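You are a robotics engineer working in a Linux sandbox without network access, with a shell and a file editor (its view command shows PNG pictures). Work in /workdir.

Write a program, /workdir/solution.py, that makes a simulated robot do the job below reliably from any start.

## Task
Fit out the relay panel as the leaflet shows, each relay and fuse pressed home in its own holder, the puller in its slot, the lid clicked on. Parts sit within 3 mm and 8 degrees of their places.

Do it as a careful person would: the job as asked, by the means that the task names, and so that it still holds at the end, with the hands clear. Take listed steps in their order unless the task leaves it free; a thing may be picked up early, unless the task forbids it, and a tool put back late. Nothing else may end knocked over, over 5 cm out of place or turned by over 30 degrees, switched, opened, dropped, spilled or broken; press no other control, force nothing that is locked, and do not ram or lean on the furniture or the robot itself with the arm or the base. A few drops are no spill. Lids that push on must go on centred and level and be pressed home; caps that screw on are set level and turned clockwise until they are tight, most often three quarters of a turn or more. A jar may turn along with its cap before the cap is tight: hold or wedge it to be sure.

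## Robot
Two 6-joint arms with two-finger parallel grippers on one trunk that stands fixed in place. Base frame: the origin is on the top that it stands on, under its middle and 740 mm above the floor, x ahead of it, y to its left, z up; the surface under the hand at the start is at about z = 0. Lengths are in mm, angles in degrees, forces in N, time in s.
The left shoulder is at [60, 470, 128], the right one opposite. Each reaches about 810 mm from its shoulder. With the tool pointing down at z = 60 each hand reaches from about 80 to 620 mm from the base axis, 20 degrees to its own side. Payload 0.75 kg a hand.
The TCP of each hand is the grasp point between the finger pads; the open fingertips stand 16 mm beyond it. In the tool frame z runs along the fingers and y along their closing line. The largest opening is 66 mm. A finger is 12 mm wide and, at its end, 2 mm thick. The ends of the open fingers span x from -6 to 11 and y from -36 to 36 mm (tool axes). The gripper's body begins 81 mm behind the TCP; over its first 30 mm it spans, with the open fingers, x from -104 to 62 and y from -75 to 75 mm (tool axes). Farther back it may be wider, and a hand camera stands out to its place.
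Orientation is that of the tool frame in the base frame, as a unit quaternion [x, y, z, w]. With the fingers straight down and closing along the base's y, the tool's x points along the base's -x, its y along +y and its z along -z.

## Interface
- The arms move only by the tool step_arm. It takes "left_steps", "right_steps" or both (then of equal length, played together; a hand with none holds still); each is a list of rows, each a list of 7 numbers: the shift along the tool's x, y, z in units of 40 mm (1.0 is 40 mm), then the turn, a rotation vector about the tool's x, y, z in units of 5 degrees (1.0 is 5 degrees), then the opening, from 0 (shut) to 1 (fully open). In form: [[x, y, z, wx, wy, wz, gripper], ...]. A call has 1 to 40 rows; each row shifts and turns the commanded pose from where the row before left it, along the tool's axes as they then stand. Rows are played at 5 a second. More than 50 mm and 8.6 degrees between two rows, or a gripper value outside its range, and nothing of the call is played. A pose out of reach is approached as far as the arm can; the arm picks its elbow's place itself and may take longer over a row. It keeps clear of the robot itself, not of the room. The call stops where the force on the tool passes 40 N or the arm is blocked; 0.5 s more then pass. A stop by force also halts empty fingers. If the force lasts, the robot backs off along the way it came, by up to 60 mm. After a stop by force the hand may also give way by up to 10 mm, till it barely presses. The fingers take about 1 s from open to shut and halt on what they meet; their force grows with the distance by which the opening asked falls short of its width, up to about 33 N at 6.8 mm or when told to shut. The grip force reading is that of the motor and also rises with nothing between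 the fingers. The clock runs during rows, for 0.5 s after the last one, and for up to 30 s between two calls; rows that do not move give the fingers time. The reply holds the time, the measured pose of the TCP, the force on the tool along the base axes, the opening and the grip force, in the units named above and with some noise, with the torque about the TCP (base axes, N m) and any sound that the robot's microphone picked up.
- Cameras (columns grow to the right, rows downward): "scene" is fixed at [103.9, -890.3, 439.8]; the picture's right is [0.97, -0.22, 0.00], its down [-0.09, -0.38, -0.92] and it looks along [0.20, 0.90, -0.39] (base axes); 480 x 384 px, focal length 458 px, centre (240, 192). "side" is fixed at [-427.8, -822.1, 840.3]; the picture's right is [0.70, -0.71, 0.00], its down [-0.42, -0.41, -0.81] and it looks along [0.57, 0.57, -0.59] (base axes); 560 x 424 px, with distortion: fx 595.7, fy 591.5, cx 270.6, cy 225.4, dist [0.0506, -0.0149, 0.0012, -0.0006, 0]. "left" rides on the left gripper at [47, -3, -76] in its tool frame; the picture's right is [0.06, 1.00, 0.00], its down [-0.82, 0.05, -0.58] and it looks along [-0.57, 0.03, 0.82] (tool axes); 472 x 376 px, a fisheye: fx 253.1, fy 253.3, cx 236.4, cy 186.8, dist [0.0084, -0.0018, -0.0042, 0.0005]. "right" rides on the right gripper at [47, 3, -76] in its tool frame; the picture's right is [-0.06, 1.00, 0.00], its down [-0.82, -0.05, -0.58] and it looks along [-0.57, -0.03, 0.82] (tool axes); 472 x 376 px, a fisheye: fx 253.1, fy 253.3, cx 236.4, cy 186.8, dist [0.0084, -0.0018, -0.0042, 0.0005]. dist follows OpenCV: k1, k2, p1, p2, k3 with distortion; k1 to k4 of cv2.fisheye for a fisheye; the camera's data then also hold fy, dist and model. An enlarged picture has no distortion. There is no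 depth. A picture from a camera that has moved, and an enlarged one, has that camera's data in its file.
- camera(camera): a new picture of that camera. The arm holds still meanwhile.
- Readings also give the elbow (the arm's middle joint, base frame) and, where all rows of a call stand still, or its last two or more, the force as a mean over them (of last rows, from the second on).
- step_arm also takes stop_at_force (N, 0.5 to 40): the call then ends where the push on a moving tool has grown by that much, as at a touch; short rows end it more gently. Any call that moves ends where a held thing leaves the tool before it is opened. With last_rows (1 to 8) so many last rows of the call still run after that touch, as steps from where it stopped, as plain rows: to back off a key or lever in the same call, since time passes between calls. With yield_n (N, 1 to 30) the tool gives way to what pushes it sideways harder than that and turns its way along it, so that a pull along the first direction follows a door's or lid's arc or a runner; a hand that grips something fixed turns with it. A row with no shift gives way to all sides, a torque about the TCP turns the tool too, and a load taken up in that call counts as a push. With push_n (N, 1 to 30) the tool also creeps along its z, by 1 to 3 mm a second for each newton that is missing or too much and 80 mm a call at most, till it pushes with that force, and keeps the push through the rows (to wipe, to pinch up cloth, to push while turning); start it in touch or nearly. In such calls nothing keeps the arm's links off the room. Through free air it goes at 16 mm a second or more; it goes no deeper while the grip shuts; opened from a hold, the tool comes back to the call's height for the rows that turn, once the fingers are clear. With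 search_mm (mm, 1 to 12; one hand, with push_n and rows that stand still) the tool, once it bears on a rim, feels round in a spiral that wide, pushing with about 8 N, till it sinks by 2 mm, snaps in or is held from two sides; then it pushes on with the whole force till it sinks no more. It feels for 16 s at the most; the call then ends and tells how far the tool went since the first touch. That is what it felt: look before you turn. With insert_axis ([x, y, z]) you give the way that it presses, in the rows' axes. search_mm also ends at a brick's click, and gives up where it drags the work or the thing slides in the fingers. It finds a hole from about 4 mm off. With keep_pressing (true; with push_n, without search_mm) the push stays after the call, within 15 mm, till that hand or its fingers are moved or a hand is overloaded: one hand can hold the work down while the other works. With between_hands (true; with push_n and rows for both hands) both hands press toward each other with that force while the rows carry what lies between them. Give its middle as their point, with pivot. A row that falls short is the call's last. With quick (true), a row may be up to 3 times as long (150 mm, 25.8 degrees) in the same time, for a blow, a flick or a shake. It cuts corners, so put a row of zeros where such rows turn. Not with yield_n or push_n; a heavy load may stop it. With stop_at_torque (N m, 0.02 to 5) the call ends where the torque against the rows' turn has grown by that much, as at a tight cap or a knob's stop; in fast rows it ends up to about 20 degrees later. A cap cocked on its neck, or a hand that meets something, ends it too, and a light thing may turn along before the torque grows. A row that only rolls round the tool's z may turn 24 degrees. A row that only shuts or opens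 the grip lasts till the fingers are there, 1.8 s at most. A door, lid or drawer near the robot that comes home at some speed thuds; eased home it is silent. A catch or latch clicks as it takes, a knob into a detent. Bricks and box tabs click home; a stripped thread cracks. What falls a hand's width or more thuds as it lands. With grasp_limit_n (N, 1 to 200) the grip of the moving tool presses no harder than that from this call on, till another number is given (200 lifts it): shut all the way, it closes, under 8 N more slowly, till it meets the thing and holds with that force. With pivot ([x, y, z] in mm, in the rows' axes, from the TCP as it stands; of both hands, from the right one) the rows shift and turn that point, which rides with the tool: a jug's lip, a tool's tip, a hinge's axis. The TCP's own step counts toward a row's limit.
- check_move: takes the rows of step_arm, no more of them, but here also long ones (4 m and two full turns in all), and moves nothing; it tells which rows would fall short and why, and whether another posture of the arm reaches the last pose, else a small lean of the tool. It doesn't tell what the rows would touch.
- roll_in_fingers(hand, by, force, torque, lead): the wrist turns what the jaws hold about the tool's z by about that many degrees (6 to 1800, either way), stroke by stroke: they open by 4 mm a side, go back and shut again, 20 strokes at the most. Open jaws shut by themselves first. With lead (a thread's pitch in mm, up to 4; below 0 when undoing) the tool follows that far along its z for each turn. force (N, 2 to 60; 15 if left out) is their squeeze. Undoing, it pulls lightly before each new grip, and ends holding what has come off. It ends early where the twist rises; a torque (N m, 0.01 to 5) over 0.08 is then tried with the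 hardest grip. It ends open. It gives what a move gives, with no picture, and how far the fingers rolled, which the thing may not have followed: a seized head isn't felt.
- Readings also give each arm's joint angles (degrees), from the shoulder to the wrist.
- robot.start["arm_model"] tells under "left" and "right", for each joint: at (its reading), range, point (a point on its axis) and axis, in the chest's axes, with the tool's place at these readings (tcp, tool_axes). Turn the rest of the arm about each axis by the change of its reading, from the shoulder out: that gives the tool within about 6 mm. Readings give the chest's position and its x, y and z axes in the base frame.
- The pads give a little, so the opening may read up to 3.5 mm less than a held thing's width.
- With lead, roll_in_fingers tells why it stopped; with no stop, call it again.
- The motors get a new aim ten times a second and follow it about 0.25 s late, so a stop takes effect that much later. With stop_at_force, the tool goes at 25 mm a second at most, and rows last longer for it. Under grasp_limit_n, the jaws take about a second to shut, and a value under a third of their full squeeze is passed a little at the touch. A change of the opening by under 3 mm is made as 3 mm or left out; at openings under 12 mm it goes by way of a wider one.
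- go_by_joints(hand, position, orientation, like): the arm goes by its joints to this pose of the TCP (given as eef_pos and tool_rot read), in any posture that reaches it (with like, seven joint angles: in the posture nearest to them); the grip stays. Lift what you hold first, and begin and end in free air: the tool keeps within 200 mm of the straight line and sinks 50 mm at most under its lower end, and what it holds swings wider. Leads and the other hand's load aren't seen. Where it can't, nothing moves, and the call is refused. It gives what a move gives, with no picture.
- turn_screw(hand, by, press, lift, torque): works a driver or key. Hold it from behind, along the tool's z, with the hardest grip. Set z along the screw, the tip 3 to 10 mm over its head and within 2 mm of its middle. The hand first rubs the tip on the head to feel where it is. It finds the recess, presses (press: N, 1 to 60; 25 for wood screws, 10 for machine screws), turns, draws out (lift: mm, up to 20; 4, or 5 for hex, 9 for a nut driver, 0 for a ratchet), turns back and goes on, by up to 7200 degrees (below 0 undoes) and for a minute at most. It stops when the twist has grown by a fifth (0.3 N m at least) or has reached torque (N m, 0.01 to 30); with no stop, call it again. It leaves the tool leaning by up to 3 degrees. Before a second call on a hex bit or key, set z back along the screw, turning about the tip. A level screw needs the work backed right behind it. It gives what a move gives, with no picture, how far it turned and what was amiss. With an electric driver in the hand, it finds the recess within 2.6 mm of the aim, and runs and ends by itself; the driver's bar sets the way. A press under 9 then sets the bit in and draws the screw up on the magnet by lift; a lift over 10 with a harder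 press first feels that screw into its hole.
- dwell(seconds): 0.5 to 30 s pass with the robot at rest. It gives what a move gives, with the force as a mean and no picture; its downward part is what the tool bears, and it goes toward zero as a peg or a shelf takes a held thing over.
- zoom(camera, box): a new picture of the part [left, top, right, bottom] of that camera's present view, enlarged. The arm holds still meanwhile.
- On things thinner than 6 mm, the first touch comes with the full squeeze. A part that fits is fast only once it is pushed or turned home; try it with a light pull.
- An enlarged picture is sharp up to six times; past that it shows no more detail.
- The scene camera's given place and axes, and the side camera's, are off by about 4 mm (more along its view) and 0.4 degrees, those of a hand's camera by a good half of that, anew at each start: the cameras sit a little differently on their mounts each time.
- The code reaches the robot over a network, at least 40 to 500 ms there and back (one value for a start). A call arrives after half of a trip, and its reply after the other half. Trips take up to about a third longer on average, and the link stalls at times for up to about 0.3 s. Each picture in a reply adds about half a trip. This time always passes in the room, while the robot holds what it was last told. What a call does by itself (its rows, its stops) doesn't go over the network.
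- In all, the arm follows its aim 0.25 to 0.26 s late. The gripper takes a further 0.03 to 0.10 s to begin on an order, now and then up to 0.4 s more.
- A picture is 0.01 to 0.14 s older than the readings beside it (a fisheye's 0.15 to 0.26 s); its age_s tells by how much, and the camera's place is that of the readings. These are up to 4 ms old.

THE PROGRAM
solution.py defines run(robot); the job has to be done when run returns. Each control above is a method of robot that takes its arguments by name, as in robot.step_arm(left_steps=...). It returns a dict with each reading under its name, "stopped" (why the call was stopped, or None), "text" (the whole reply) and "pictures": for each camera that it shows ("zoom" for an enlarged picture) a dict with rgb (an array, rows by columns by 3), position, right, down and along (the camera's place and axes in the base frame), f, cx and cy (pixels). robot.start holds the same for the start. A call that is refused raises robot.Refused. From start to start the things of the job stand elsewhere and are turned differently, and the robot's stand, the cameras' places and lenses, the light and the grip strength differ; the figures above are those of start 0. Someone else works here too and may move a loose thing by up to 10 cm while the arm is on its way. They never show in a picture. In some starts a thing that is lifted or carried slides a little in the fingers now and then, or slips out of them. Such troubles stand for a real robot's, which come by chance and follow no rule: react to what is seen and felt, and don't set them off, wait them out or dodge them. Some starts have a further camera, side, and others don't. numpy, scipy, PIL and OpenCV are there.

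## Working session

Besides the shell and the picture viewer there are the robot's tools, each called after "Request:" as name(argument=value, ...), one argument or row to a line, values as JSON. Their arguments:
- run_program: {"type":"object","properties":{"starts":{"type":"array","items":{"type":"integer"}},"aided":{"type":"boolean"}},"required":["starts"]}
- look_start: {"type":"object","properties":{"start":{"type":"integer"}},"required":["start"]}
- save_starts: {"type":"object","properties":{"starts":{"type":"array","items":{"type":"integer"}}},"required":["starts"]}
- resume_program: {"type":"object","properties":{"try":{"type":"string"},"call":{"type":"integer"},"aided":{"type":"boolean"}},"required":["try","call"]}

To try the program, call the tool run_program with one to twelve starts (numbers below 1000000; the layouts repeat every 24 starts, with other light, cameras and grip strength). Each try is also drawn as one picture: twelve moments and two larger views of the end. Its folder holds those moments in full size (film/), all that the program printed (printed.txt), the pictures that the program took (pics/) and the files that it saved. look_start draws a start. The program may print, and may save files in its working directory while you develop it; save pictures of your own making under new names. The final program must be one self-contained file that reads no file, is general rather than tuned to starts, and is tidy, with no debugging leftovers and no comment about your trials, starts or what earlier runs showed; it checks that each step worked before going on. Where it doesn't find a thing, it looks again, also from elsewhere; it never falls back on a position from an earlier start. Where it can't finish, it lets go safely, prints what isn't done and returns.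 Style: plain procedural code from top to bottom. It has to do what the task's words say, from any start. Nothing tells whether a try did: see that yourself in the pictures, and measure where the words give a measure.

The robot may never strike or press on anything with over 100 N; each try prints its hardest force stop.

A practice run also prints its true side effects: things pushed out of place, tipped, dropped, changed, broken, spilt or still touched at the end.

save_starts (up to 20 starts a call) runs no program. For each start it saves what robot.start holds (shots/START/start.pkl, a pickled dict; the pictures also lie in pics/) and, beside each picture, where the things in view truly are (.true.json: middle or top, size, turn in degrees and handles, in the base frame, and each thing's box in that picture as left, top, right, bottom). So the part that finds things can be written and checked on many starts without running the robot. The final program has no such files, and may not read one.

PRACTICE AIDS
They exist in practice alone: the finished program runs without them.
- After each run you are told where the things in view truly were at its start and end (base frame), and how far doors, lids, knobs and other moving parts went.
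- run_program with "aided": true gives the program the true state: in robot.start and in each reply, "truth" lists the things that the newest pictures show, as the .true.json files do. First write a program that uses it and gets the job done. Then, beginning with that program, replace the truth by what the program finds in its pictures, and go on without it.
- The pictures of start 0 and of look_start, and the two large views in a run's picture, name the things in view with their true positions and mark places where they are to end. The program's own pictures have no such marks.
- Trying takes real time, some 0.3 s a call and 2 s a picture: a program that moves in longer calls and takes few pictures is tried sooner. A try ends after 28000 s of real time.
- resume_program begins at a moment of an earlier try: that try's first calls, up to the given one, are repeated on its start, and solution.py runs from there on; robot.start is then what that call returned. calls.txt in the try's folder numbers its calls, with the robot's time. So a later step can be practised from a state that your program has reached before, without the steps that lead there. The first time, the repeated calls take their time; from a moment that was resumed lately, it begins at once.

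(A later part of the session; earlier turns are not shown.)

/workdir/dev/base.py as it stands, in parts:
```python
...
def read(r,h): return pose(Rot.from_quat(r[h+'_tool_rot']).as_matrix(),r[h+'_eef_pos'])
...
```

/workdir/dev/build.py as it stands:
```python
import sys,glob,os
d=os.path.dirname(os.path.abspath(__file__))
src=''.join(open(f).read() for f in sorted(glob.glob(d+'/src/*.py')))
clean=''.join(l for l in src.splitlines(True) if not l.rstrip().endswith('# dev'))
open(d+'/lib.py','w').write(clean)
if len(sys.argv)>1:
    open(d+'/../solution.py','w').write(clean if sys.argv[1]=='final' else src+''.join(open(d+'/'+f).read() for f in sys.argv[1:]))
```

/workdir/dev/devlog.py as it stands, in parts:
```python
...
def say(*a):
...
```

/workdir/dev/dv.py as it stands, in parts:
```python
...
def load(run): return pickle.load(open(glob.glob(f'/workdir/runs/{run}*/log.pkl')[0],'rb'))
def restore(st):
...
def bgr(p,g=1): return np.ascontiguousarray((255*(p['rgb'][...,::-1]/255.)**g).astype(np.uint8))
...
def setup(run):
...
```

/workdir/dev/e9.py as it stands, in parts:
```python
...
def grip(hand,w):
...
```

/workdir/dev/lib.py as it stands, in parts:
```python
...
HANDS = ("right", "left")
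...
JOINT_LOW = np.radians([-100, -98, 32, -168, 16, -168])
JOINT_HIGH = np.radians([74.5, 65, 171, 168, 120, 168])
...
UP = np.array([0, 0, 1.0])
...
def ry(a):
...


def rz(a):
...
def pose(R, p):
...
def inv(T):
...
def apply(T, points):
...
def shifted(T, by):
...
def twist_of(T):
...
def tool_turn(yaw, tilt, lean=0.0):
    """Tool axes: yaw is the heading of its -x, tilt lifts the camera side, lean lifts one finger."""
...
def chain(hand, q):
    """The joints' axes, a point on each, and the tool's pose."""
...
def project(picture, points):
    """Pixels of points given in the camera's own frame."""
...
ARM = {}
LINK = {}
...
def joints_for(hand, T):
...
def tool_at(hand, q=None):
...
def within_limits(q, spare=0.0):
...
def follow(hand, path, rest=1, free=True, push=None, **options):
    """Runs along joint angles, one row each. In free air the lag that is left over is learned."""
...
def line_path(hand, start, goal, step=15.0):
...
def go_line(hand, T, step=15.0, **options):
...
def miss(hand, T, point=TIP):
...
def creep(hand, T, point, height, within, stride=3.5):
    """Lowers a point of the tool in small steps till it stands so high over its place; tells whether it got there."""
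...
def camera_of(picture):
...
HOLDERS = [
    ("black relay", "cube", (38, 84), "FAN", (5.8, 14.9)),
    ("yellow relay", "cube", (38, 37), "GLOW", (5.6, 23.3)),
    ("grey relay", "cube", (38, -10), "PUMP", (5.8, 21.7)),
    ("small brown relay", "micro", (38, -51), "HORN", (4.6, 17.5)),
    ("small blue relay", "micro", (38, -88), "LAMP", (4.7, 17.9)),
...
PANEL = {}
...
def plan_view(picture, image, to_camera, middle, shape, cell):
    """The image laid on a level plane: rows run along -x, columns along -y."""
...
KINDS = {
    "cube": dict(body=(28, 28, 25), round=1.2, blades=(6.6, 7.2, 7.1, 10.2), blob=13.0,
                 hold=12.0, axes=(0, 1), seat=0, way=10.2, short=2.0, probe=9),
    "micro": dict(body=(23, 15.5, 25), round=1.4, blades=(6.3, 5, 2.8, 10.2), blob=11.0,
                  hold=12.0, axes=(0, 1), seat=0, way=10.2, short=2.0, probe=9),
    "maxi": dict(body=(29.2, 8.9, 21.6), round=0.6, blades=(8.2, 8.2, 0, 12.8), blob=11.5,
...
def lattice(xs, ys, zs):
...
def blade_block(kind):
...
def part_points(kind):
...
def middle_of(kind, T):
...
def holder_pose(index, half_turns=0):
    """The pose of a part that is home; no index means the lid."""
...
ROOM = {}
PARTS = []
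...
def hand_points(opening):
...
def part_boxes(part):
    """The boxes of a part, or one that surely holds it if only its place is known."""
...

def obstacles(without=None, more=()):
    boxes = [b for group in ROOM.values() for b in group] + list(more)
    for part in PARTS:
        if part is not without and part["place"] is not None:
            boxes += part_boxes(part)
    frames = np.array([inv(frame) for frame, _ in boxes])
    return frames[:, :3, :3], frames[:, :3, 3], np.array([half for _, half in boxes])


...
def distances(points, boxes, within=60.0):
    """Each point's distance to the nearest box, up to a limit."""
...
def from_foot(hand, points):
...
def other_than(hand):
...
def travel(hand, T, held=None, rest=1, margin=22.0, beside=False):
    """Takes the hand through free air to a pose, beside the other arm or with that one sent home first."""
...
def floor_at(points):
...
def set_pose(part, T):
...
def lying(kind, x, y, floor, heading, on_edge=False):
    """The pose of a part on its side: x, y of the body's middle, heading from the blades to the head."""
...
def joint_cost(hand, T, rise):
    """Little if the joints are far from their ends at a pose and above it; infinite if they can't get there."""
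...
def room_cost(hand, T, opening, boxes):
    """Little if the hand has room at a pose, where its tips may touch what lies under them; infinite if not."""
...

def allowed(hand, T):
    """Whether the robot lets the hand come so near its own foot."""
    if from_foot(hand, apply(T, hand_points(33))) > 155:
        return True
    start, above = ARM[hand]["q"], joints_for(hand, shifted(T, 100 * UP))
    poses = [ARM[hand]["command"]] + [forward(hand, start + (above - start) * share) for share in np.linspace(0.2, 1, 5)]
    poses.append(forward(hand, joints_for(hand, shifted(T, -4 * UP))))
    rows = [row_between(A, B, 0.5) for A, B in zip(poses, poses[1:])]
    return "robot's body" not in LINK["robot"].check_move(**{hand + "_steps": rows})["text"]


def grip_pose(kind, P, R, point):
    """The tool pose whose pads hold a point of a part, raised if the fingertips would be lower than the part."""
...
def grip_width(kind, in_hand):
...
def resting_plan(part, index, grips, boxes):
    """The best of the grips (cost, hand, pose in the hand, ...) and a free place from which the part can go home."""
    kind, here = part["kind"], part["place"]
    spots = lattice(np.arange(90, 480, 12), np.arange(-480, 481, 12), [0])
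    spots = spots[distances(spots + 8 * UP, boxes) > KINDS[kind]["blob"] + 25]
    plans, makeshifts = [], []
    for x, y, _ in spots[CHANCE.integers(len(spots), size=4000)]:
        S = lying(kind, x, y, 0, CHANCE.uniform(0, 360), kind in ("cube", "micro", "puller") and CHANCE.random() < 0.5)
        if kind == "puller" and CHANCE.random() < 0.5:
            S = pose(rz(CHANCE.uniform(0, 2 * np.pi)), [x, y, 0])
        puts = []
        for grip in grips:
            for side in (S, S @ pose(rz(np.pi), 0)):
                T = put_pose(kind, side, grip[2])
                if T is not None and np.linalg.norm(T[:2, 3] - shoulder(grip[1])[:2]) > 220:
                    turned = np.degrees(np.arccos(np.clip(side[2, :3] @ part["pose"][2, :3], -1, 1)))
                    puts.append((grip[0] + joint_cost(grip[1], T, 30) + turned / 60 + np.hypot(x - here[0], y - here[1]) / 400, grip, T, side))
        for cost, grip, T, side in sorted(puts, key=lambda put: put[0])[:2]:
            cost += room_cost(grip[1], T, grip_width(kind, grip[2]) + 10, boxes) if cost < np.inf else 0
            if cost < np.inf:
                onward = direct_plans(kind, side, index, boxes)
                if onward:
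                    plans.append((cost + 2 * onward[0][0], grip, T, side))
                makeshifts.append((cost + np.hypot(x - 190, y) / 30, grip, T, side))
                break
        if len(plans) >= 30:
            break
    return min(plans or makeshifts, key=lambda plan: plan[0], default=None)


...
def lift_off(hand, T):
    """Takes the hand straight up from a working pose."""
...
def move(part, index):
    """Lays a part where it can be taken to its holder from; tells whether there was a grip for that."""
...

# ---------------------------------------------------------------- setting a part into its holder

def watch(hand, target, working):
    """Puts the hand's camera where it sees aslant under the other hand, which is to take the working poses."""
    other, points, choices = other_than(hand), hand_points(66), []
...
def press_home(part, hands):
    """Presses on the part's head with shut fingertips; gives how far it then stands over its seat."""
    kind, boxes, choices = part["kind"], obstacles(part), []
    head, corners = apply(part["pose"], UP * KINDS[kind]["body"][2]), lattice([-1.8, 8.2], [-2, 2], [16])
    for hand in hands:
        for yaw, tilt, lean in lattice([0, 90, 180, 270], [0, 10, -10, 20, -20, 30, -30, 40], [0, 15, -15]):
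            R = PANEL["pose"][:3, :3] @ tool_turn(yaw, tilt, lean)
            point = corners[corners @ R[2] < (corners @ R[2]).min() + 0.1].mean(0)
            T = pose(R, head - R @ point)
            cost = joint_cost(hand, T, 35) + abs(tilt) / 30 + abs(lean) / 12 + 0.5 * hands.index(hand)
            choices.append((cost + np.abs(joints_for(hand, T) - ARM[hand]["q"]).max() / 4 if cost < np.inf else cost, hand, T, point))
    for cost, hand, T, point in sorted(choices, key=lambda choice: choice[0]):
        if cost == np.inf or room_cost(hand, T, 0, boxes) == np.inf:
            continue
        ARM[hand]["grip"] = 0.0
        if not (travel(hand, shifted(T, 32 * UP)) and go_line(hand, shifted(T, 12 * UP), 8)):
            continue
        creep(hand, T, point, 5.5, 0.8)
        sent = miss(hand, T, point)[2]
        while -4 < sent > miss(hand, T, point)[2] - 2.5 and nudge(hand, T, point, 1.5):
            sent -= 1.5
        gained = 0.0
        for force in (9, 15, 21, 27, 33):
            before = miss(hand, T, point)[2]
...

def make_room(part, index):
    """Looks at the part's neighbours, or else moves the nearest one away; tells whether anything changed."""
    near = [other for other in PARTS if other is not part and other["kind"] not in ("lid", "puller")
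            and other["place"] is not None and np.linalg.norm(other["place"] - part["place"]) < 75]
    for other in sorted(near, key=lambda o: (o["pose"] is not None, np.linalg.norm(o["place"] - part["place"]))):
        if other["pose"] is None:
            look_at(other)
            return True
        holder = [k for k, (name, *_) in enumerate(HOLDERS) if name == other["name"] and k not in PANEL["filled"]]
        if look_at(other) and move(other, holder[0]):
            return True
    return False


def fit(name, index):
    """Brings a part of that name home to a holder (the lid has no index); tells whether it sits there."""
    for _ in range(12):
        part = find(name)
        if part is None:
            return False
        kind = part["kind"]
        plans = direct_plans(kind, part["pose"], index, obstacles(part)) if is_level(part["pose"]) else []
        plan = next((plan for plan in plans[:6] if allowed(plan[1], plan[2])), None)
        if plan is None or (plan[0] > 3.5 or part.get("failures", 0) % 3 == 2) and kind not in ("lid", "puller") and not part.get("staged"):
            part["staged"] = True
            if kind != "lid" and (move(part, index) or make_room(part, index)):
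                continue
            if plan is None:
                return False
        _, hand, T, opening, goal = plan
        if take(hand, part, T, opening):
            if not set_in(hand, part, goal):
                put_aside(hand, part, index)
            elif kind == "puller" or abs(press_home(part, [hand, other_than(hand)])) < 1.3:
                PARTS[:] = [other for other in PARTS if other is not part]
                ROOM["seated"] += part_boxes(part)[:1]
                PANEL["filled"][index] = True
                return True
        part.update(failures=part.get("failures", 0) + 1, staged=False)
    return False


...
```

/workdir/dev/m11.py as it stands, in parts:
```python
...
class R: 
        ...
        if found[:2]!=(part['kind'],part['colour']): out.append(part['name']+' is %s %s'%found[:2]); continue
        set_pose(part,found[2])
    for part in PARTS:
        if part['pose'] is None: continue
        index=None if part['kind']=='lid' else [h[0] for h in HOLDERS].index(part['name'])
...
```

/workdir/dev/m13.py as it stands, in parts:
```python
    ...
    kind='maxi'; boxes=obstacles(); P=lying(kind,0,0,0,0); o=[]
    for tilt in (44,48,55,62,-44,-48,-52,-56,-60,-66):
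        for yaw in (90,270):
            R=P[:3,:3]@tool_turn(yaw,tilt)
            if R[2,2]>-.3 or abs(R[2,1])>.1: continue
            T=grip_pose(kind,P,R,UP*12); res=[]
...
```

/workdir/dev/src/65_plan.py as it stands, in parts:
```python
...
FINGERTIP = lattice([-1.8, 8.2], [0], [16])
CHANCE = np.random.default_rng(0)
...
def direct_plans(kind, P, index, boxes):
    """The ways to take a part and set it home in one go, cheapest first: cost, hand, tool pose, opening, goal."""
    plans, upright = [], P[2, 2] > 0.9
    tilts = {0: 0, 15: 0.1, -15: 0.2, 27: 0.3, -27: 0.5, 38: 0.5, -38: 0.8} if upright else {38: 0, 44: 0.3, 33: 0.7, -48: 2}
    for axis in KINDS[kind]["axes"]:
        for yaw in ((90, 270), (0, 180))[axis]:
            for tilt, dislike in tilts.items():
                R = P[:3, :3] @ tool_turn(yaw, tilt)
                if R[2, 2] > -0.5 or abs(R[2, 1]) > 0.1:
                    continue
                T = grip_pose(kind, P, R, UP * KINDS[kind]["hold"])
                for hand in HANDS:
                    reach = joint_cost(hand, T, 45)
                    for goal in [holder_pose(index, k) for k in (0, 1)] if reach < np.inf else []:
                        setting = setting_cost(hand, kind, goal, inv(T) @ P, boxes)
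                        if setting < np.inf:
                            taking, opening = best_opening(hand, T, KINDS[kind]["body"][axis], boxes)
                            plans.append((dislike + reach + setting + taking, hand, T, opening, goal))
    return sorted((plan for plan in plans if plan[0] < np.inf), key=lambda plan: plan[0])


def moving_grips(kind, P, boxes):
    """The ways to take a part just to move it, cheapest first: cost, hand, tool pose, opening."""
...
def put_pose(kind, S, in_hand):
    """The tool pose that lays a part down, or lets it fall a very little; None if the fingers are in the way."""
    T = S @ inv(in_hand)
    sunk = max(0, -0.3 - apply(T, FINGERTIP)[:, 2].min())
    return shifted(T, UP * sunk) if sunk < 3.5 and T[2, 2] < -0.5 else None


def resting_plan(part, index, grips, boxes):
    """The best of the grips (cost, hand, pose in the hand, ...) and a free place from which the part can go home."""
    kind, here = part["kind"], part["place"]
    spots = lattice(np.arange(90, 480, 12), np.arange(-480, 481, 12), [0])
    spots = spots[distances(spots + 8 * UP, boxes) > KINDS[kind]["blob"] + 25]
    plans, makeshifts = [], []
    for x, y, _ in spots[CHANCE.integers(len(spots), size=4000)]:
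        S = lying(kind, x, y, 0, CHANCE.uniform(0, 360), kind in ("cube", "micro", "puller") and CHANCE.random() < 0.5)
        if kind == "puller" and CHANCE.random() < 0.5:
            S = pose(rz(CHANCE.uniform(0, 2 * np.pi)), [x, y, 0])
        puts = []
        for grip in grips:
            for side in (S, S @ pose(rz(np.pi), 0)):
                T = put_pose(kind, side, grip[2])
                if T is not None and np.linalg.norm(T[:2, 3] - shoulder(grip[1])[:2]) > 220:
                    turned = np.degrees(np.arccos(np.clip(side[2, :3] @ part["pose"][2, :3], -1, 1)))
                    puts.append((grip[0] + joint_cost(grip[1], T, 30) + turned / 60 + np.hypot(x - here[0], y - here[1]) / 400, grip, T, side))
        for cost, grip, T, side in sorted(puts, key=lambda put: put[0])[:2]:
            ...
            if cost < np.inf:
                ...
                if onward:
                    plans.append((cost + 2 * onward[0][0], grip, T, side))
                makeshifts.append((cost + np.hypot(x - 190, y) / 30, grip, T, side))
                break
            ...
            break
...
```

```bash
cd /workdir/dev; sed -i 's/for tilt in (44,48,55,62,-44,-48,-52,-56,-60,-66)/for tilt in (33,31,29,27,24,20,-20,-27,-33,-38)/; s/R\[2,2\]>-.3/R[2,2]>-.1/' m13.py; OMP_NUM_THREADS=1 python3 m13.py; python3 - <<'E'
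import sys; sys.path.insert(0,'/workdir/dev')
import json,glob,numpy as np
o=[]
for s in range(24):
    for f in glob.glob(f'/workdir/shots/{s}/pics/*scene.true.json'):
        d=json.load(open(f)); d=d if isinstance(d,list) else d.get('things',d)
        if s==0: print([ (t['name']) for t in d][:30], d[0])
E
```

```text
0 [299.   6.] 33[] 31[] 29[] 27[rnear 0.9/1.2,lnear 1.0/1.3,laway 1.5/2.0] 24[rnear 0.8/1.1,lnear 0.9/1.2,laway 0.9/1.3] 20[rnear 0.6/1.0,raway 1.3/1.6,lnear 0.7/1.0,laway 0.5/0.8] -20[rnear 0.6/0.9,raway 1.0/1.3,lnear 0.6/1.0,laway 0.5/0.8] -27[rnear 0.8/1.2,lnear 0.9/1.2,laway 1.1/1.5] -33[] -38[]
2 [294.   8.] 33[] 31[] 29[laway 1.4/1.9] 27[rnear 1.0/1.3,lnear 1.0/1.3,laway 1.0/1.5] 24[rnear 0.9/1.2,lnear 0.8/1.1,laway 0.7/1.1] 20[rnear 0.7/1.0,raway 1.1/1.4,lnear 0.7/1.0,laway 0.4/0.7] -20[rnear 0.6/1.0,raway 0.9/1.2,lnear 0.6/0.9,laway 0.4/0.7] -27[rnear 0.9/1.2,lnear 0.9/1.2,laway 0.8/1.1] -33[] -38[]
3 [295.  12.] 33[] 31[laway 1.2/1.9] 29[lnear 0.9/1.3,laway 0.9/1.5] 27[rnear 1.0/1.3,lnear 0.8/1.2,laway 0.7/1.2] 24[rnear 0.9/1.2,lnear 0.7/1.0,laway 0.5/0.9] 20[rnear 0.7/1.0,lnear 0.6/0.9,laway 0.3/0.6] -20[rnear 0.6/1.0,raway 1.1/1.5,lnear 0.5/0.9,laway 0.3/0.6] -27[rnear 0.9/1.2,lnear 0.8/1.1,laway 0.6/0.9] -33[laway 1.3/1.8] -38[]
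4 [289.   5.] 33[] 31[] 29[] 27[lnear 0.9/1.3,laway 1.2/1.6] 24[raway 1.1/1.5,lnear 0.8/1.1,laway 0.7/1.1] 20[rnear 0.9/1.3,raway 0.7/1.0,lnear 0.6/1.0,laway 0.5/0.8] -20[rnear 0.9/1.2,raway 0.5/0.9,lnear 0.6/0.9,laway 0.4/0.7] -27[raway 1.4/1.7,lnear 0.9/1.2,laway 0.9/1.3] -33[] -38[]
7 [288.   1.] 33[] 31[] 29[] 27[laway 1.3/1.9] 24[raway 0.9/1.4,laway 0.9/1.3] 20[rnear 0.9/1.2,raway 0.6/0.9,lnear 0.8/1.1,laway 0.5/0.8] -20[rnear 0.8/1.1,raway 0.5/0.8,lnear 0.8/1.1,laway 0.5/0.8] -27[raway 1.1/1.5,laway 1.0/1.4] -33[] -38[]
8 [293.   4.] 33[] 31[rnear 1.0/1.3,laway 1.4/2.0] 29[rnear 0.9/1.2,lnear 0.9/1.2,laway 1.0/1.6] 27[rnear 0.8/1.1,lnear 0.8/1.2,laway 0.8/1.3] 24[rnear 0.7/1.0,raway 0.9/1.3,lnear 0.7/1.0,laway 0.5/0.9] 20[rnear 0.6/0.9,raway 0.5/0.9,lnear 0.6/0.9,laway 0.3/0.6] -20[rnear 0.5/0.9,raway 0.5/0.8,lnear 0.5/0.9,laway 0.3/0.6] -27[rnear 0.7/1.1,raway 1.2/1.5,lnear 0.8/1.1,laway 0.6/1.0] -33[laway 1.5/1.9] -38[]
9 [292.  14.] 33[laway 1.5/2.3] 31[laway 1.1/1.8] 29[lnear 0.9/1.3,laway 0.8/1.4] 27[lnear 0.9/1.2,laway 0.6/1.1] 24[lnear 0.7/1.0,laway 0.4/0.8] 20[rnear 0.9/1.2,lnear 0.6/0.9,laway 0.3/0.6] -20[rnear 0.9/1.2,raway 1.2/1.5,lnear 0.5/0.9,laway 0.3/0.6] -27[lnear 0.8/1.1,laway 0.5/0.9] -33[laway 1.2/1.6] -38[]
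['fuse puller', 'black relay', 'yellow relay', 'grey relay', 'small brown relay', 'small blue relay', 'large blue fuse', 'large orange fuse', 'large red fuse', 'large green fuse', 'small orange fuse', 'small red fuse', 'small blue fuse', 'small yellow fuse', 'small red fuse', 'small green fuse'] {'name': 'fuse puller', 'centre': [253.0, 169.0, 22.0], 'size': [12.0, 8.0, 36.0], 'yaw': -90.0, 'tilt': 0, 'foot_top_z': [4.0, 40.0], 'box': [202, 170, 206, 180]}
```

```bash
cd /workdir/dev; cat > m14.py <<'E'
from dv import *
ims=[]
for s in (0,3):
    D=setup(f'012_start{s}'); R,lf,L=pickle.load(open(f'/tmp/room{s}.pkl','rb'))
    pics=[k['pic'] for k in D['keep'] if k['name'] in('cal','survey')]
    for F,h in R['racks']:
        c=F[:3,3]; best=max(pics,key=lambda p:(lambda x:x[2]**3/np.linalg.norm(x)**4*(project(p,x)[1]<200))(apply(inv(camera_of(p)),c)))
        ims.append(plan_view(best,bgr(best,.8),inv(camera_of(best))@F,(0,0,8.5),(200,480),.5))
cv2.imwrite('/tmp/a.png',np.vstack([np.hstack(ims[:2]),np.hstack(ims[2:])]))
for s in range(10): R,lf,L=pickle.load(open(f'/tmp/room{s}.pkl','rb')); print(twist_of(L)[[0,1,5]].round(),[twist_of(F)[[0,1,5]].round() for F,h in R['racks']])
E
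OMP_NUM_THREADS=1 python3 m14.py
```

```text
[530. 282. 138.] [array([ 282., -306.,    0.]), array([282., 244.,   0.])]
[528. 310. 117.] [array([ 278., -206.,    0.]), array([304., 342.,  -1.])]
[550. 304.   6.] [array([ 280., -306.,    1.]), array([306., 262.,   5.])]
[582. 374.  80.] [array([ 276., -208.,    0.]), array([306., 326.,   6.])]
[468. 288.   9.] [array([ 270., -306.,    0.]), array([270., 244.,   0.])]
[524. 326.  25.] [array([ 274., -304.,    0.]), array([296., 272.,  -2.])]
[484. 420.  80.] [array([ 280., -202.,    0.]), array([274., 350.,   0.])]
[462. 254.   6.] [array([ 270., -356.,    0.]), array([246., 166.,   0.])]
[484. 290. 158.] [array([ 276., -306.,    0.]), array([276., 244.,   0.])]
[510. 374. 128.] [array([ 272., -208.,    0.]), array([286., 352.,  -6.])]
```

View /tmp/a.png

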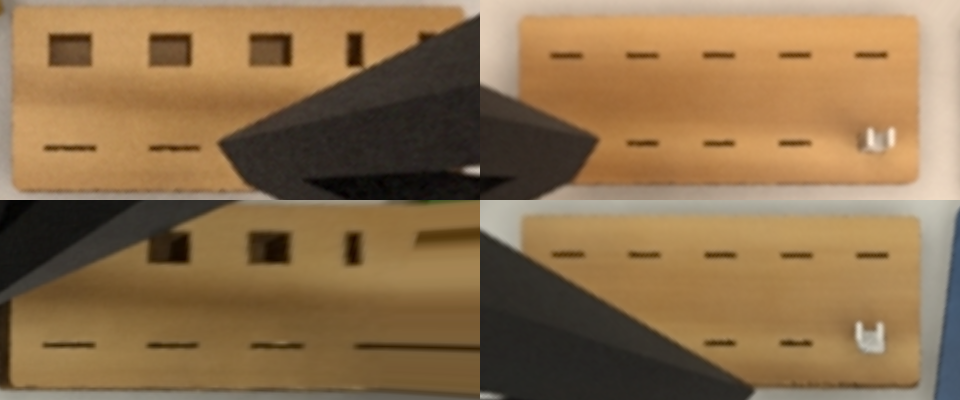

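```bash
cd /workdir/dev; python3 - <<'E'
f='src/65_plan.py'; s=open(f).read()
s=s.replace("else {38: 0, 44: 0.3, 33: 0.7, -48: 2}","else {38: 0, 44: 0.3, 33: 0.7, -48: 2, 27: 0.2, 23.5: 0.4}")
s=s.replace("if R[2, 2] > -0.5 or abs(R[2, 1]) > 0.1:","if R[2, 2] > (-0.35 if P[2, 3] > 19 else -0.5) or abs(R[2, 1]) > 0.1:")
s=s.replace("""    sunk = max(0, -0.3 - apply(T, FINGERTIP)[:, 2].min())
""","""    sunk = max(0, floor_at(middle_of(kind, S)) - 0.3 - apply(T, FINGERTIP)[:, 2].min())
""")
s=s.replace('''def resting_plan(part, index, grips, boxes):
    """The best of the grips (cost, hand, pose in the hand, ...) and a free place from which the part can go home."""
    kind, here = part["kind"], part["place"]
    spots = lattice(np.arange(90, 480, 12), np.arange(-480, 481, 12), [0])
    spots = spots[distances(spots + 8 * UP, boxes) > KINDS[kind]["blob"] + 25]
    plans, makeshifts = [], []
    for x, y, _ in spots[CHANCE.integers(len(spots), size=4000)]:
        S = lying(kind, x, y, 0, CHANCE.uniform(0, 360), kind in ("cube", "micro", "puller") and CHANCE.random() < 0.5)
        if kind == "puller" and CHANCE.random() < 0.5:
            S = pose(rz(CHANCE.uniform(0, 2 * np.pi)), [x, y, 0])
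''','''def resting_spots(part, boxes):
    """Free places on the table. A large fuse may also lie on a rack, where the tool can lean farther over it."""
    spots = lattice(np.arange(90, 480, 12), np.arange(-480, 481, 12), [0])
    spots = spots[distances(spots + 8 * UP, boxes) > KINDS[part["kind"]]["blob"] + 25]
    taken = [other["place"] for other in PARTS if other is not part and other["place"] is not None]
    for frame, half in ROOM["racks"] if part["kind"] == "maxi" else []:
        tops = apply(frame, lattice(np.arange(-18, -3, 2), np.linspace(-1, 1, 40) * (half[1] - 28), half[2:]))
        spots = np.concatenate([spots, tops[np.linalg.norm(tops[:, None] - taken, axis=2).min(1) > 45]])
    return spots


def resting_plan(part, index, grips, boxes):
    """The best of the grips (cost, hand, pose in the hand, ...) and a free place from which the part can go home."""
    kind, here, spots = part["kind"], part["place"], resting_spots(part, boxes)
    plans, makeshifts = [], []
    for x, y, floor in spots[CHANCE.integers(len(spots), size=4000)]:
        S = lying(kind, x, y, floor, CHANCE.uniform(0, 360), kind in ("cube", "micro", "puller") and CHANCE.random() < 0.5)
        if kind == "puller" and CHANCE.random() < 0.5:
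            S = pose(rz(CHANCE.uniform(0, 2 * np.pi)), [x, y, 0])
''')
s=s.replace("plans.append((cost + 2 * onward[0][0], grip, T, side))","plans.append((cost + 2 * onward[0][0] + floor / 17, grip, T, side))")
open(f,'w').write(s)
s=open('m11.py').read()
s=s.replace("        set_pose(part,found[2])\n","        set_pose(part,found[2])\n    pickle.dump(dict(ARM=ARM,PANEL=PANEL,ROOM=ROOM,PARTS=PARTS),open(f'/tmp/full{s}.pkl','wb')); continue\n")
open('m11b.py','w').write(s)
E
python3 build.py; export OMP_NUM_THREADS=1; (python3 m11b.py 0 1 2 3 4 & python3 m11b.py 5 6 7 8 9; wait)
cat > m15.py <<'E'
from dv import *
import time
for s,i in ((0,6),(2,6),(3,8),(4,6),(7,5),(8,6),(9,8)):
    restore(pickle.load(open(f'/tmp/full{s}.pkl','rb')))
    for j in range(i): ROOM['seated']+=part_boxes(dict(kind=HOLDERS[j][1],pose=holder_pose(j)))[:1]
    part=[p for p in PARTS if p['kind']=='maxi' and p['pose'] is not None][-1]; boxes=obstacles(part); t=time.time()
    g=moving_grips('maxi',part['pose'],boxes); gr=[]
    for c,h,T,op in g[:40]:
        if sum(x[1]==h for x in gr)<6: gr.append((c,h,inv(T)@part['pose'],T,op))
    r=resting_plan(part,i,gr,boxes); d=direct_plans('maxi',r[3],i,boxes)
    print(s,round(r[0],1),r[3][:3,3].round(),[(round(p[0],1),p[1],round(np.degrees(np.arccos(-p[2][2,2])))) for p in d[:3]],round(time.time()-t))
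for s,pl in ((7,(61,-312)),(8,(382,-117))):
    restore(pickle.load(open(f'/tmp/full{s}.pkl','rb'))); part=min((p for p in PARTS if p['pose'] is not None),key=lambda p:np.hypot(*(p['place'][:2]-pl)))
    print(part['name'],part['pose'].round(2)[:3],apply(inv(PANEL['pose']),part['place']),[(p['name'],(p['place']-part['place']).round()) for p in PARTS if p['place'] is not None and 0<np.linalg.norm(p['place']-part['place'])<90])
E
python3 m15.py
```

```text
0 11.6 [ 264. -227.   21.] [(np.float64(2.6), 'right', 63)] 2
2 8.1 [ 253. -219.   21.] [(np.float64(2.7), 'right', 63)] 2
3 10.5 [ 263. -277.   21.] [(np.float64(2.7), 'right', 63), (np.float64(2.8), 'right', 67)] 2
4 7.3 [ 169. -104.    4.] [] 14
7 4.2 [172. -64.   4.] [] 11
8 8.0 [ 258. -283.   21.] [(np.float64(2.7), 'right', 63)] 3
9 11.7 [ 259. -177.   21.] [(np.float64(4.4), 'left', 57)] 8
small brown relay [[   0.31    0.      0.95   49.53]
 [   0.95    0.     -0.31 -308.  ]
 [  -0.      1.     -0.      7.91]] [-228.31 -232.68  -26.09] [('large blue fuse', array([67., 26., -3.]))]
small blue fuse [[  -0.95   -0.11    0.28  380.1 ]
 [  -0.26   -0.21   -0.94 -111.56]
 [   0.17   -0.97    0.17    3.95]] [ 85.48 -85.42 -29.  ] [('grey relay', array([64., 13.,  9.]))]
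```

```bash
cd /workdir/dev; cat > m16.py <<'E'
from dv import *
for s,i in ((0,6),(4,6),(7,5),(9,8)):
    restore(pickle.load(open(f'/tmp/full{s}.pkl','rb'))); PARTS[:]=[p for p in PARTS if p['kind']!='cube' and p['kind']!='micro']; boxes=obstacles()
    lid=PARTS[-1]['pose']
    sup={'rackR':apply(ROOM['racks'][0][0],lattice([-18,-4],[-80,-40,0,40,80],[8.5])),'rackL':apply(ROOM['racks'][1][0],lattice([-18,18],[-70,-20,30,70],[8.5])),'lid':apply(lid,lattice([-90,-45,0,45,90],[-45,45],[0]))}
    for name,spots in sup.items():
      o=[]
      for h in HANDS:
        for tilt in (27,23.5,20,15):
            best=[]
            for sp in spots:
                for hd in range(0,360,10):
                    P=lying('maxi',*sp,hd)
                    for yaw in (90,270):
                        R=P[:3,:3]@tool_turn(yaw,tilt)
                        if R[2,2]>0: continue
                        T=grip_pose('maxi',P,R,UP*12); j=joint_cost(h,T,45)
                        if j<2.5: best.append((j+room_cost(h,T,39,boxes),j))
            best.sort()
            if best: o.append('%s%d: %.1f(%.1f) n%d/%d'%(h[0],tilt,*best[0],sum(b[0]<3 for b in best),len(best)))
      print(s,name,' | '.join(o))
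E
OMP_NUM_THREADS=1 python3 m16.py
```

```text
0 rackR r27: 1.2(0.1) n67/180 | r23: inf(0.1) n0/160 | r20: inf(0.2) n0/142 | r15: inf(0.2) n0/115 | l27: 3.2(2.1) n0/6 | l23: inf(0.8) n0/6 | l20: inf(0.8) n0/6 | l15: inf(0.8) n0/7
0 rackL r27: 2.0(1.0) n2/13 | r23: inf(0.3) n0/15 | r20: inf(0.3) n0/15 | r15: inf(0.3) n0/17 | l27: 1.1(0.0) n81/141 | l23: 1.2(0.1) n17/125 | l20: inf(0.1) n0/111 | l15: inf(0.1) n0/89
0 lid l27: 1.1(0.0) n78/189 | l23: 1.1(0.0) n36/184 | l20: 1.1(0.0) n29/177 | l15: 1.1(0.0) n26/167
4 rackR r27: 1.1(0.1) n56/171 | r23: 1.4(0.3) n5/159 | r20: inf(0.1) n0/148 | r15: inf(0.1) n0/125 | l27: inf(0.7) n0/8 | l23: inf(0.7) n0/8 | l20: inf(0.7) n0/7 | l15: inf(0.7) n0/9
4 rackL r27: 2.0(0.9) n1/12 | r23: inf(0.4) n0/13 | r20: inf(0.4) n0/13 | r15: inf(0.4) n0/14 | l27: 1.1(0.0) n67/134 | l23: 1.4(0.3) n6/119 | l20: inf(0.1) n0/104 | l15: inf(0.1) n0/84
4 lid r27: 3.3(2.2) n0/2 | r23: 2.9(1.9) n1/2 | r20: 2.8(1.8) n1/2 | r15: inf(1.3) n0/2 | l27: 1.1(0.0) n89/215 | l23: 1.1(0.0) n39/202 | l20: 1.2(0.1) n17/192 | l15: 1.3(0.2) n11/177
7 rackR r27: 1.2(0.1) n44/177 | r23: 1.9(0.8) n1/158 | r20: inf(0.2) n0/143 | r15: inf(0.2) n0/118
7 rackL r27: inf(0.1) n0/36 | r23: inf(0.1) n0/37 | r20: inf(0.1) n0/37 | r15: inf(0.1) n0/37 | l27: 1.1(0.0) n78/108 | l23: 1.2(0.1) n10/97 | l20: inf(0.0) n0/88 | l15: inf(0.1) n0/73
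7 lid r27: 1.7(0.7) n4/5 | r23: 1.7(0.6) n4/5 | r20: 1.7(0.6) n4/5 | r15: 2.0(1.0) n3/7 | l27: 1.1(0.0) n104/216 | l23: 1.1(0.0) n50/205 | l20: 1.1(0.0) n41/193 | l15: 1.1(0.0) n35/177
9 rackR r27: 1.1(0.0) n58/148 | r23: 1.3(0.2) n10/132 | r20: inf(0.1) n0/118 | r15: inf(0.1) n0/97 | l27: 1.3(0.3) n6/31 | l23: inf(0.2) n0/30 | l20: inf(0.2) n0/32 | l15: inf(0.2) n0/32
9 rackL l27: 1.3(0.2) n34/168 | l23: 1.7(0.7) n1/149 | l20: inf(0.2) n0/135 | l15: inf(0.3) n0/112
9 lid l27: 1.1(0.0) n50/211 | l23: 1.1(0.0) n26/201 | l20: 1.1(0.1) n14/192 | l15: 1.2(0.1) n9/172
```

```bash
cd /workdir/dev; cat > m17.py <<'E'
from dv import *
for s,pl in ((7,(61,-312)),(8,(382,-117))):
    restore(pickle.load(open(f'/tmp/full{s}.pkl','rb'))); part=min((p for p in PARTS if p['pose'] is not None),key=lambda p:np.hypot(*(p['place'][:2]-pl)))
    P=part['pose']; kind=part['kind']; boxes=obstacles(part); hand='right'
    for axis in (0,2):
      for sign in (1,-1):
        y=sign*P[:3,axis]; z=(y[2]*y-UP)/np.sqrt(1-y[2]**2); o=[]
        for tilt in (-56,-42,-30,-15,0,15,30,42):
            R=np.stack([np.cross(y,z),y,z],1)@ry(np.radians(tilt)); T=grip_pose(kind,P,R,UP*(KINDS[kind]['body'][2]-blade_block(kind)[2]*(axis==2))/2)
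            q=joints_for(hand,T)
            if not within_limits(q): o.append('%d:J%s'%(tilt,np.where(~((q>JOINT_LOW)&(q<JOINT_HIGH)))[0])); continue
            pts=hand_points(grip_width(kind,inv(T)@P)+5.5); W=apply(shifted(T,2*UP),pts); d=distances(W,boxes)-.06*(16-pts[:,2]); _,r,_=chain(hand,q)
            o.append('%d:d%.0f@%.0f,fa%.0f,ft%.0f'%(tilt,d.min(),pts[d.argmin(),2],distances(np.linspace(r[2],r[3],8),boxes,110).min()-50,from_foot(hand,W)-112))
        print(s,axis,sign,' '.join(o))
E
OMP_NUM_THREADS=1 python3 m17.py
```

```text
7 0 1 -56:J[0] -42:J[0] -30:J[0] -15:J[0] 0:J[0] 15:d-8@-100,fa36,ft6 30:d-16@-100,fa20,ft-3 42:d-15@-79,fa21,ft-10
7 0 -1 -56:d-14@-100,fa38,ft-16 -42:d-13@-79,fa20,ft-9 -30:d-14@-100,fa22,ft-2 -15:d-6@-100,fa38,ft7 0:J[0] 15:J[0] 30:J[0] 42:J[0]
7 2 1 -56:J[0 5] -42:J[0 5] -30:J[0 5] -15:J[0] 0:J[0] 15:J[0] 30:J[0 2] 42:J[0 2]
7 2 -1 -56:J[0 2 5] -42:J[0 2] -30:J[0 2] -15:J[0] 0:J[0] 15:J[0] 30:J[0] 42:J[0]
8 0 1 -56:d-2@16,fa32,ft261 -42:d-2@16,fa49,ft275 -30:d-2@16,fa60,ft287 -15:d-1@2,fa60,ft302 0:d-3@-3,fa60,ft317 15:d-6@-14,fa60,ft332 30:d-8@-8,fa60,ft346 42:d-16@-96,fa60,ft351
8 0 -1 -56:J[1 2 4] -42:d-10@-8,fa60,ft351 -30:d-6@-20,fa60,ft344 -15:d-5@-14,fa60,ft329 0:d-3@-3,fa60,ft314 15:d-2@-3,fa60,ft298 30:d-2@16,fa60,ft283 42:d-2@16,fa47,ft271
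8 2 1 -56:J[0 1 2 3 4 5] -42:J[0 1 2 3 4 5] -30:d-7@2,fa34,ft355 -15:d-7@-3,fa60,ft329 0:d-6@-3,fa60,ft296 15:d-10@-8,fa60,ft263 30:d-13@-8,fa60,ft234 42:d-16@-20,fa60,ft220
8 2 -1 -56:d-17@-44,fa41,ft219 -42:d-15@-14,fa60,ft263 -30:d-10@-8,fa60,ft285 -15:d-7@-8,fa60,ft309 0:d-8@-3,fa60,ft332 15:d-6@-3,fa60,ft350 30:d-27@-118,fa28,ft355 42:J[0 1 2 3 4 5]
```

```bash
cd /workdir/dev; python3 - <<'E'
f='src/65_plan.py'; s=open(f).read()
s=s.replace("makeshifts.append((cost + np.hypot(x - 190, y) / 30, grip, T, side))","makeshifts.append((cost + min(joint_cost(other_than(grip[1]), T, 30), 3) + abs(y) / 40, grip, T, side))")
s=s.replace("-48: 2, 27: 0.2, 23.5: 0.4}","-48: 2, 27: 0.2, 25: 0.3, 23.5: 0.4}")
s+='''

def fingertip_poses(spot, hands, boxes, onward=0.0):
    """The poses that put shut fingertips on a spot and let them go on by a shift, best first: hand, pose, point of touch."""
    corners, choices = lattice([-1.8, 8.2], [-2, 2], [16]), []
    for hand in hands:
        for yaw, tilt, lean in lattice(range(0, 360, 45), [0, 10, -10, 20, -20, 30, -30, 40], [0, 15, -15]):
            R = PANEL["pose"][:3, :3] @ tool_turn(yaw, tilt, lean)
            point = corners[corners @ R[2] < (corners @ R[2]).min() + 0.1].mean(0)
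            T = pose(R, spot - R @ point)
            cost = joint_cost(hand, T, 35) + abs(tilt) / 30 + abs(lean) / 12 + yaw % 90 / 60 + 0.5 * hands.index(hand)
            if cost < np.inf:
                choices.append((cost + np.abs(joints_for(hand, T) - ARM[hand]["q"]).max() / 4, hand, T, point))
    for _, hand, T, point in sorted(choices, key=lambda choice: choice[0]):
        if all(room_cost(hand, shifted(T, onward * share), 0, boxes) < np.inf for share in (0, 0.5, 1)) and allowed(hand, T, 0):
            yield hand, T, point
'''
s=s.replace("def allowed(hand, T):","def allowed(hand, T, opening=33):").replace("apply(T, hand_points(33))","apply(T, hand_points(opening))")
open(f,'w').write(s)
f='src/70_insert.py'; s=open(f).read()
a=s.index('    kind, boxes, choices = part["kind"], obstacles(part), []\n    head, corners'); b=s.index('        ARM[hand]["grip"] = 0.0\n        if not (travel(hand, shifted(T, 32')
s=s[:a]+'''    head = apply(part["pose"], UP * KINDS[part["kind"]]["body"][2])
    for hand, T, point in fingertip_poses(head, hands, obstacles(part)):
'''+s[b:]
s=s.replace('''

# ---------------------------------------------------------------- setting a part into its holder
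''','''

def drag(part):
    """Draws a part that no grip can reach into the open under shut fingertips; tells whether there was a way."""
    kind, boxes = part["kind"], obstacles(part)
    points, upward = apply(part["pose"], part_points(kind)) + 2 * UP, np.abs(part["pose"][2, :3])
    top = part["place"] + UP * KINDS[kind]["body"][upward.argmax()] / 2 / upward.max()
    ways = []
    for heading in np.radians(np.arange(0, 360, 20)):
        shift = 45 * rz(heading)[:, 0]
        room = [distances(points + shift * share, boxes).min() for share in np.linspace(0, 1, 10)]
        if min(room) > min(room[0], 5) - 0.5 and room[-1] > 10:
            ways.append((min(room[-1], 35) - np.linalg.norm((top + shift)[:2] - [260, 250 * np.sign(top[1])]) / 4, shift))
    for _, shift in sorted(ways, key=lambda way: -way[0]):
        for hand, T, point in fingertip_poses(top, HANDS, boxes, shift):
            ARM[hand]["grip"] = 0.0
            if travel(hand, shifted(T, 32 * UP)) and go_line(hand, shifted(T, 10 * UP), 8):
                creep(hand, T, point, 2, 1.0)
                pressed = shifted(T, -5 * UP)
                follow(hand, line_path(hand, tool_at(hand), pressed, 2) + line_path(hand, pressed, shifted(pressed, shift), 3), free=False)
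                say("drag", hand, shift, miss(hand, shifted(T, shift), point))  # dev
                lift_off(hand, shifted(T, shift))
                part.update(pose=None, place=part["place"] + 0.8 * shift)
                return True
    return False


# ---------------------------------------------------------------- setting a part into its holder
''')
open(f,'w').write(s)
f='src/40_room.py'; s=open(f).read()
s=s.replace('''def obstacles(without=None, more=()):
    boxes = [b for group in ROOM.values() for b in group] + list(more)
    for part in PARTS:
''','''def obstacles(without=None, more=(), loose=True):
    boxes = [b for group in ROOM.values() for b in group] + list(more)
    for part in PARTS if loose else []:
''')
open(f,'w').write(s)
f='src/90_main.py'; s=open(f).read()
s=s.replace('''    """Looks at the part's neighbours, or else moves the nearest one away; tells whether anything changed."""
''','''    """Looks at the part's neighbours, or else moves the nearest one away; tells whether anything changed."""
    if not moving_grips(part["kind"], part["pose"], obstacles(loose=False)):
        return False
''').replace("(move(part, index) or make_room(part, index))","(move(part, index) or plan is None and (make_room(part) or drag(part)))").replace("def make_room(part, index)","def make_room(part)")
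open(f,'w').write(s)
E
python3 build.py devlog.py; export OMP_NUM_THREADS=1
cat > m18.py <<'E'
from dv import *
import lib
class R: 
    def check_move(s,**k): return dict(text='')
LINK.update(robot=R())
for s,pl in ((7,(61,-312)),(8,(382,-117))):
    restore(pickle.load(open(f'/tmp/full{s}.pkl','rb'))); part=min((p for p in PARTS if p['pose'] is not None),key=lambda p:np.hypot(*(p['place'][:2]-pl)))
    def tr(h,T): print(h,T[:3].round(2).tolist(),from_foot(h,apply(shifted(T,-32*UP),hand_points(0)))); return True
    lib.travel=tr; lib.go_line=lib.creep=lib.follow=lib.lift_off=lambda *a,**k:True
    print(drag(part),part['place'])
E
python3 m18.py
```

```text
right [[-0.94, 0.01, -0.34, 65.2], [0.01, 1.0, 0.0, -311.88], [0.34, 0.0, -0.94, 63.31]] 137.9521537647211
True [  55.16 -276.41    7.91]
right [[-1.0, 0.0, 0.0, 385.04], [0.0, 1.0, 0.0, -117.37], [0.0, 0.0, -1.0, 55.58]] 419.96328871918604
True [ 399.84 -148.54    5.  ]
```

Request:
run_program(
  starts=[0,3,7],
)

```text
start 0: the program ran to its end; ended at 6703 s after 5335 calls; force stops 1, the hardest at 40 N; side effects: none; picture: runs/026_start0/film.png
truly, at the start (base frame, mm): fuse puller middle [253.0, 169.0, 22.0], turned -90.0 degrees; black relay middle [113.0, -308.0, 14.0], turned 94.0 degrees; yellow relay middle [329.0, -166.0, 20.0], turned -77.0 degrees; grey relay middle [150.0, 24.0, 14.0], turned 129.0 degrees; small brown relay middle [443.0, -183.0, 8.0], turned -4.0 degrees; small blue relay middle [378.0, -448.0, 8.0], turned -29.0 degrees; large blue fuse middle [412.0, -346.0, 4.0], turned -99.0 degrees; large orange fuse middle [163.0, -374.0, 4.0], turned -78.0 degrees; large red fuse middle [375.0, -227.0, 4.0], turned 143.0 degrees; large green fuse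 middle [399.0, -100.0, 4.0], turned -52.0 degrees; small orange fuse middle [279.0, 383.0, 3.0], turned -108.0 degrees; small red fuse middle [122.0, 339.0, 3.0], turned -132.0 degrees; small blue fuse middle [420.0, 13.0, 3.0], turned 62.0 degrees; small yellow fuse middle [107.0, 131.0, 3.0], turned 59.0 degrees; small red fuse middle [172.0, -122.0, 3.0], turned -139.0 degrees; small green fuse middle [454.0, -97.0, 3.0], turned 70.0 degrees
truly, at the end (base frame, mm): fuse puller middle [253.0, 169.0, 22.0], turned -90.0 degrees; black relay middle [333.0, 54.0, 42.0], turned -90.0 degrees; yellow relay middle [333.0, 7.0, 42.0], turned -90.0 degrees; grey relay middle [333.0, -40.0, 42.0], turned -90.0 degrees; small brown relay middle [333.0, -81.0, 42.0], turned 180.0 degrees; small blue relay middle [333.0, -118.0, 42.0], turned 180.0 degrees; large blue fuse middle [291.0, 52.0, 39.0], turned -90.0 degrees; large orange fuse middle [291.0, 6.0, 38.0], turned 90.0 degrees; large red fuse middle [291.0, -40.0, 38.0], turned -90.0 degrees; large green fuse middle [291.0, -86.0, 39.0], turned -90.0 degrees; small orange fuse middle [256.0, 62.0, 37.0], turned 0.0 degrees; small red fuse middle [257.0, -93.0, 43.0], turned -179.0 degrees; small blue fuse middle [256.0, 16.0, 37.0], turned 0.0 degrees; small yellow fuse middle [256.0, -7.0, 37.0], turned 0.0 degrees; small red fuse middle [256.0, 39.0, 37.0], turned 180.0 degrees; small green fuse middle [256.0, -53.0, 37.0], turned 0.0 degrees
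Not done: small blue fuse, fuse puller, lid
calls 5335 clock 6703 real 8685 cpu 332

start 3: the program ran to its end; ended at 13100 s after 8276 calls; force stops 0; side effects: none; picture: runs/026_start3/film.png
truly, at the start (base frame, mm): fuse puller middle [288.0, 249.0, 22.0], turned -83.0 degrees; black relay middle [438.0, -85.0, 14.0], turned 7.0 degrees; yellow relay middle [404.0, -244.0, 14.0], turned -152.0 degrees; grey relay middle [122.0, -255.0, 14.0], turned -12.0 degrees; small brown relay middle [463.0, -212.0, 8.0], turned -73.0 degrees; small blue relay middle [139.0, -330.0, 8.0], turned -116.0 degrees; large blue fuse middle [368.0, -118.0, 4.0], turned 131.0 degrees; large orange fuse middle [175.0, 20.0, 4.0], turned 81.0 degrees; large red fuse middle [149.0, -134.0, 4.0], turned 146.0 degrees; large green fuse middle [335.0, -321.0, 4.0], turned -11.0 degrees; small orange fuse middle [34.0, 236.0, 3.0], turned 103.0 degrees; small red fuse middle [443.0, 112.0, 3.0], turned -32.0 degrees; small blue fuse middle [107.0, 163.0, 3.0], turned -80.0 degrees; small yellow fuse middle [100.0, 239.0, 3.0], turned 119.0 degrees; small red fuse middle [161.0, 130.0, 3.0], turned 94.0 degrees; small green fuse middle [446.0, 51.0, 3.0], turned -82.0 degrees
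truly, at the end (base frame, mm): fuse puller middle [282.0, 249.0, 22.0], turned -84.0 degrees; black relay middle [333.0, 154.0, 42.0], turned -90.0 degrees; yellow relay middle [333.0, 107.0, 42.0], turned -90.0 degrees; grey relay middle [333.0, 60.0, 42.0], turned -90.0 degrees; small brown relay middle [333.0, 19.0, 42.0], turned -180.0 degrees; small blue relay middle [333.0, -18.0, 42.0], turned 180.0 degrees; large blue fuse middle [412.0, -135.0, 4.0], turned -170.0 degrees; large orange fuse middle [298.0, 252.0, 32.0], turned 112.0 degrees; large red fuse middle [147.0, -162.0, 4.0], turned 165.0 degrees; large green fuse middle [285.0, 316.0, 22.0], turned 134.0 degrees; small orange fuse middle [396.0, 462.0, 3.0], turned -15.0 degrees; small red fuse middle [83.0, 119.0, 3.0], turned 111.0 degrees; small blue fuse middle [256.0, 1.0, 37.0], turned 0.0 degrees; small yellow fuse middle [256.0, 93.0, 37.0], turned 0.0 degrees; small red fuse middle [255.0, 70.0, 37.0], turned 0.0 degrees; small green fuse middle [142.0, 261.0, 3.0], turned 132.0 degrees
Not done: large blue fuse, large orange fuse, large red fuse, large green fuse, small orange fuse, small red fuse, small green fuse, small white fuse, small blue fuse, small purple fuse, fuse puller, lid
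calls 8276 clock 13100 real 13135 cpu 621

start 7: the program ran to its end; ended at 4083 s after 2924 calls; force stops 17, the hardest at 58 N; side effects: none; picture: runs/026_start7/film.png
truly, at the start (base frame, mm): fuse puller middle [229.0, 89.0, 22.0], turned -89.0 degrees; black relay middle [203.0, -8.0, 14.0], turned 134.0 degrees; yellow relay middle [395.0, -465.0, 14.0], turned 96.0 degrees; grey relay middle [433.0, -141.0, 14.0], turned -1.0 degrees; small brown relay middle [62.0, -311.0, 8.0], turned 72.0 degrees; small blue relay middle [142.0, -284.0, 8.0], turned -84.0 degrees; large blue fuse middle [299.0, -218.0, 10.0], turned -152.0 degrees; large orange fuse middle [100.0, -208.0, 4.0], turned -148.0 degrees; large red fuse middle [166.0, -213.0, 4.0], turned 22.0 degrees; large green fuse middle [200.0, -311.0, 4.0], turned -116.0 degrees; small orange fuse middle [369.0, 73.0, 3.0], turned -110.0 degrees; small red fuse middle [125.0, -20.0, 3.0], turned 141.0 degrees; small blue fuse middle [177.0, 240.0, 3.0], turned 92.0 degrees; small yellow fuse middle [294.0, 367.0, 3.0], turned 51.0 degrees; small red fuse middle [76.0, -4.0, 3.0], turned -165.0 degrees; small green fuse middle [434.0, -47.0, 3.0], turned -119.0 degrees
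truly, at the end (base frame, mm): fuse puller middle [229.0, 89.0, 22.0], turned -89.0 degrees; black relay middle [333.0, 3.0, 42.0], turned -90.0 degrees; yellow relay middle [333.0, -43.0, 42.0], turned -90.0 degrees; grey relay middle [333.0, -90.0, 42.0], turned -90.0 degrees; small brown relay middle [333.0, -131.0, 42.0], turned 180.0 degrees; small blue relay middle [333.0, -168.0, 42.0], turned -180.0 degrees; large blue fuse middle [291.0, 2.0, 39.0], turned -90.0 degrees; large orange fuse middle [94.0, -210.0, 4.0], turned -149.0 degrees; large red fuse middle [291.0, -91.0, 39.0], turned -90.0 degrees; large green fuse middle [291.0, -136.0, 38.0], turned -90.0 degrees; small orange fuse middle [256.0, 12.0, 37.0], turned 0.0 degrees; small red fuse middle [256.0, -11.0, 37.0], turned 0.0 degrees; small blue fuse middle [256.0, -34.0, 37.0], turned 0.0 degrees; small yellow fuse middle [256.0, -57.0, 37.0], turned 0.0 degrees; small red fuse middle [256.0, -80.0, 37.0], turned 0.0 degrees; small green fuse middle [256.0, -103.0, 37.0], turned 180.0 degrees
Not done: large orange fuse, fuse puller, lid
calls 2924 clock 4083 real 5187 cpu 207
```

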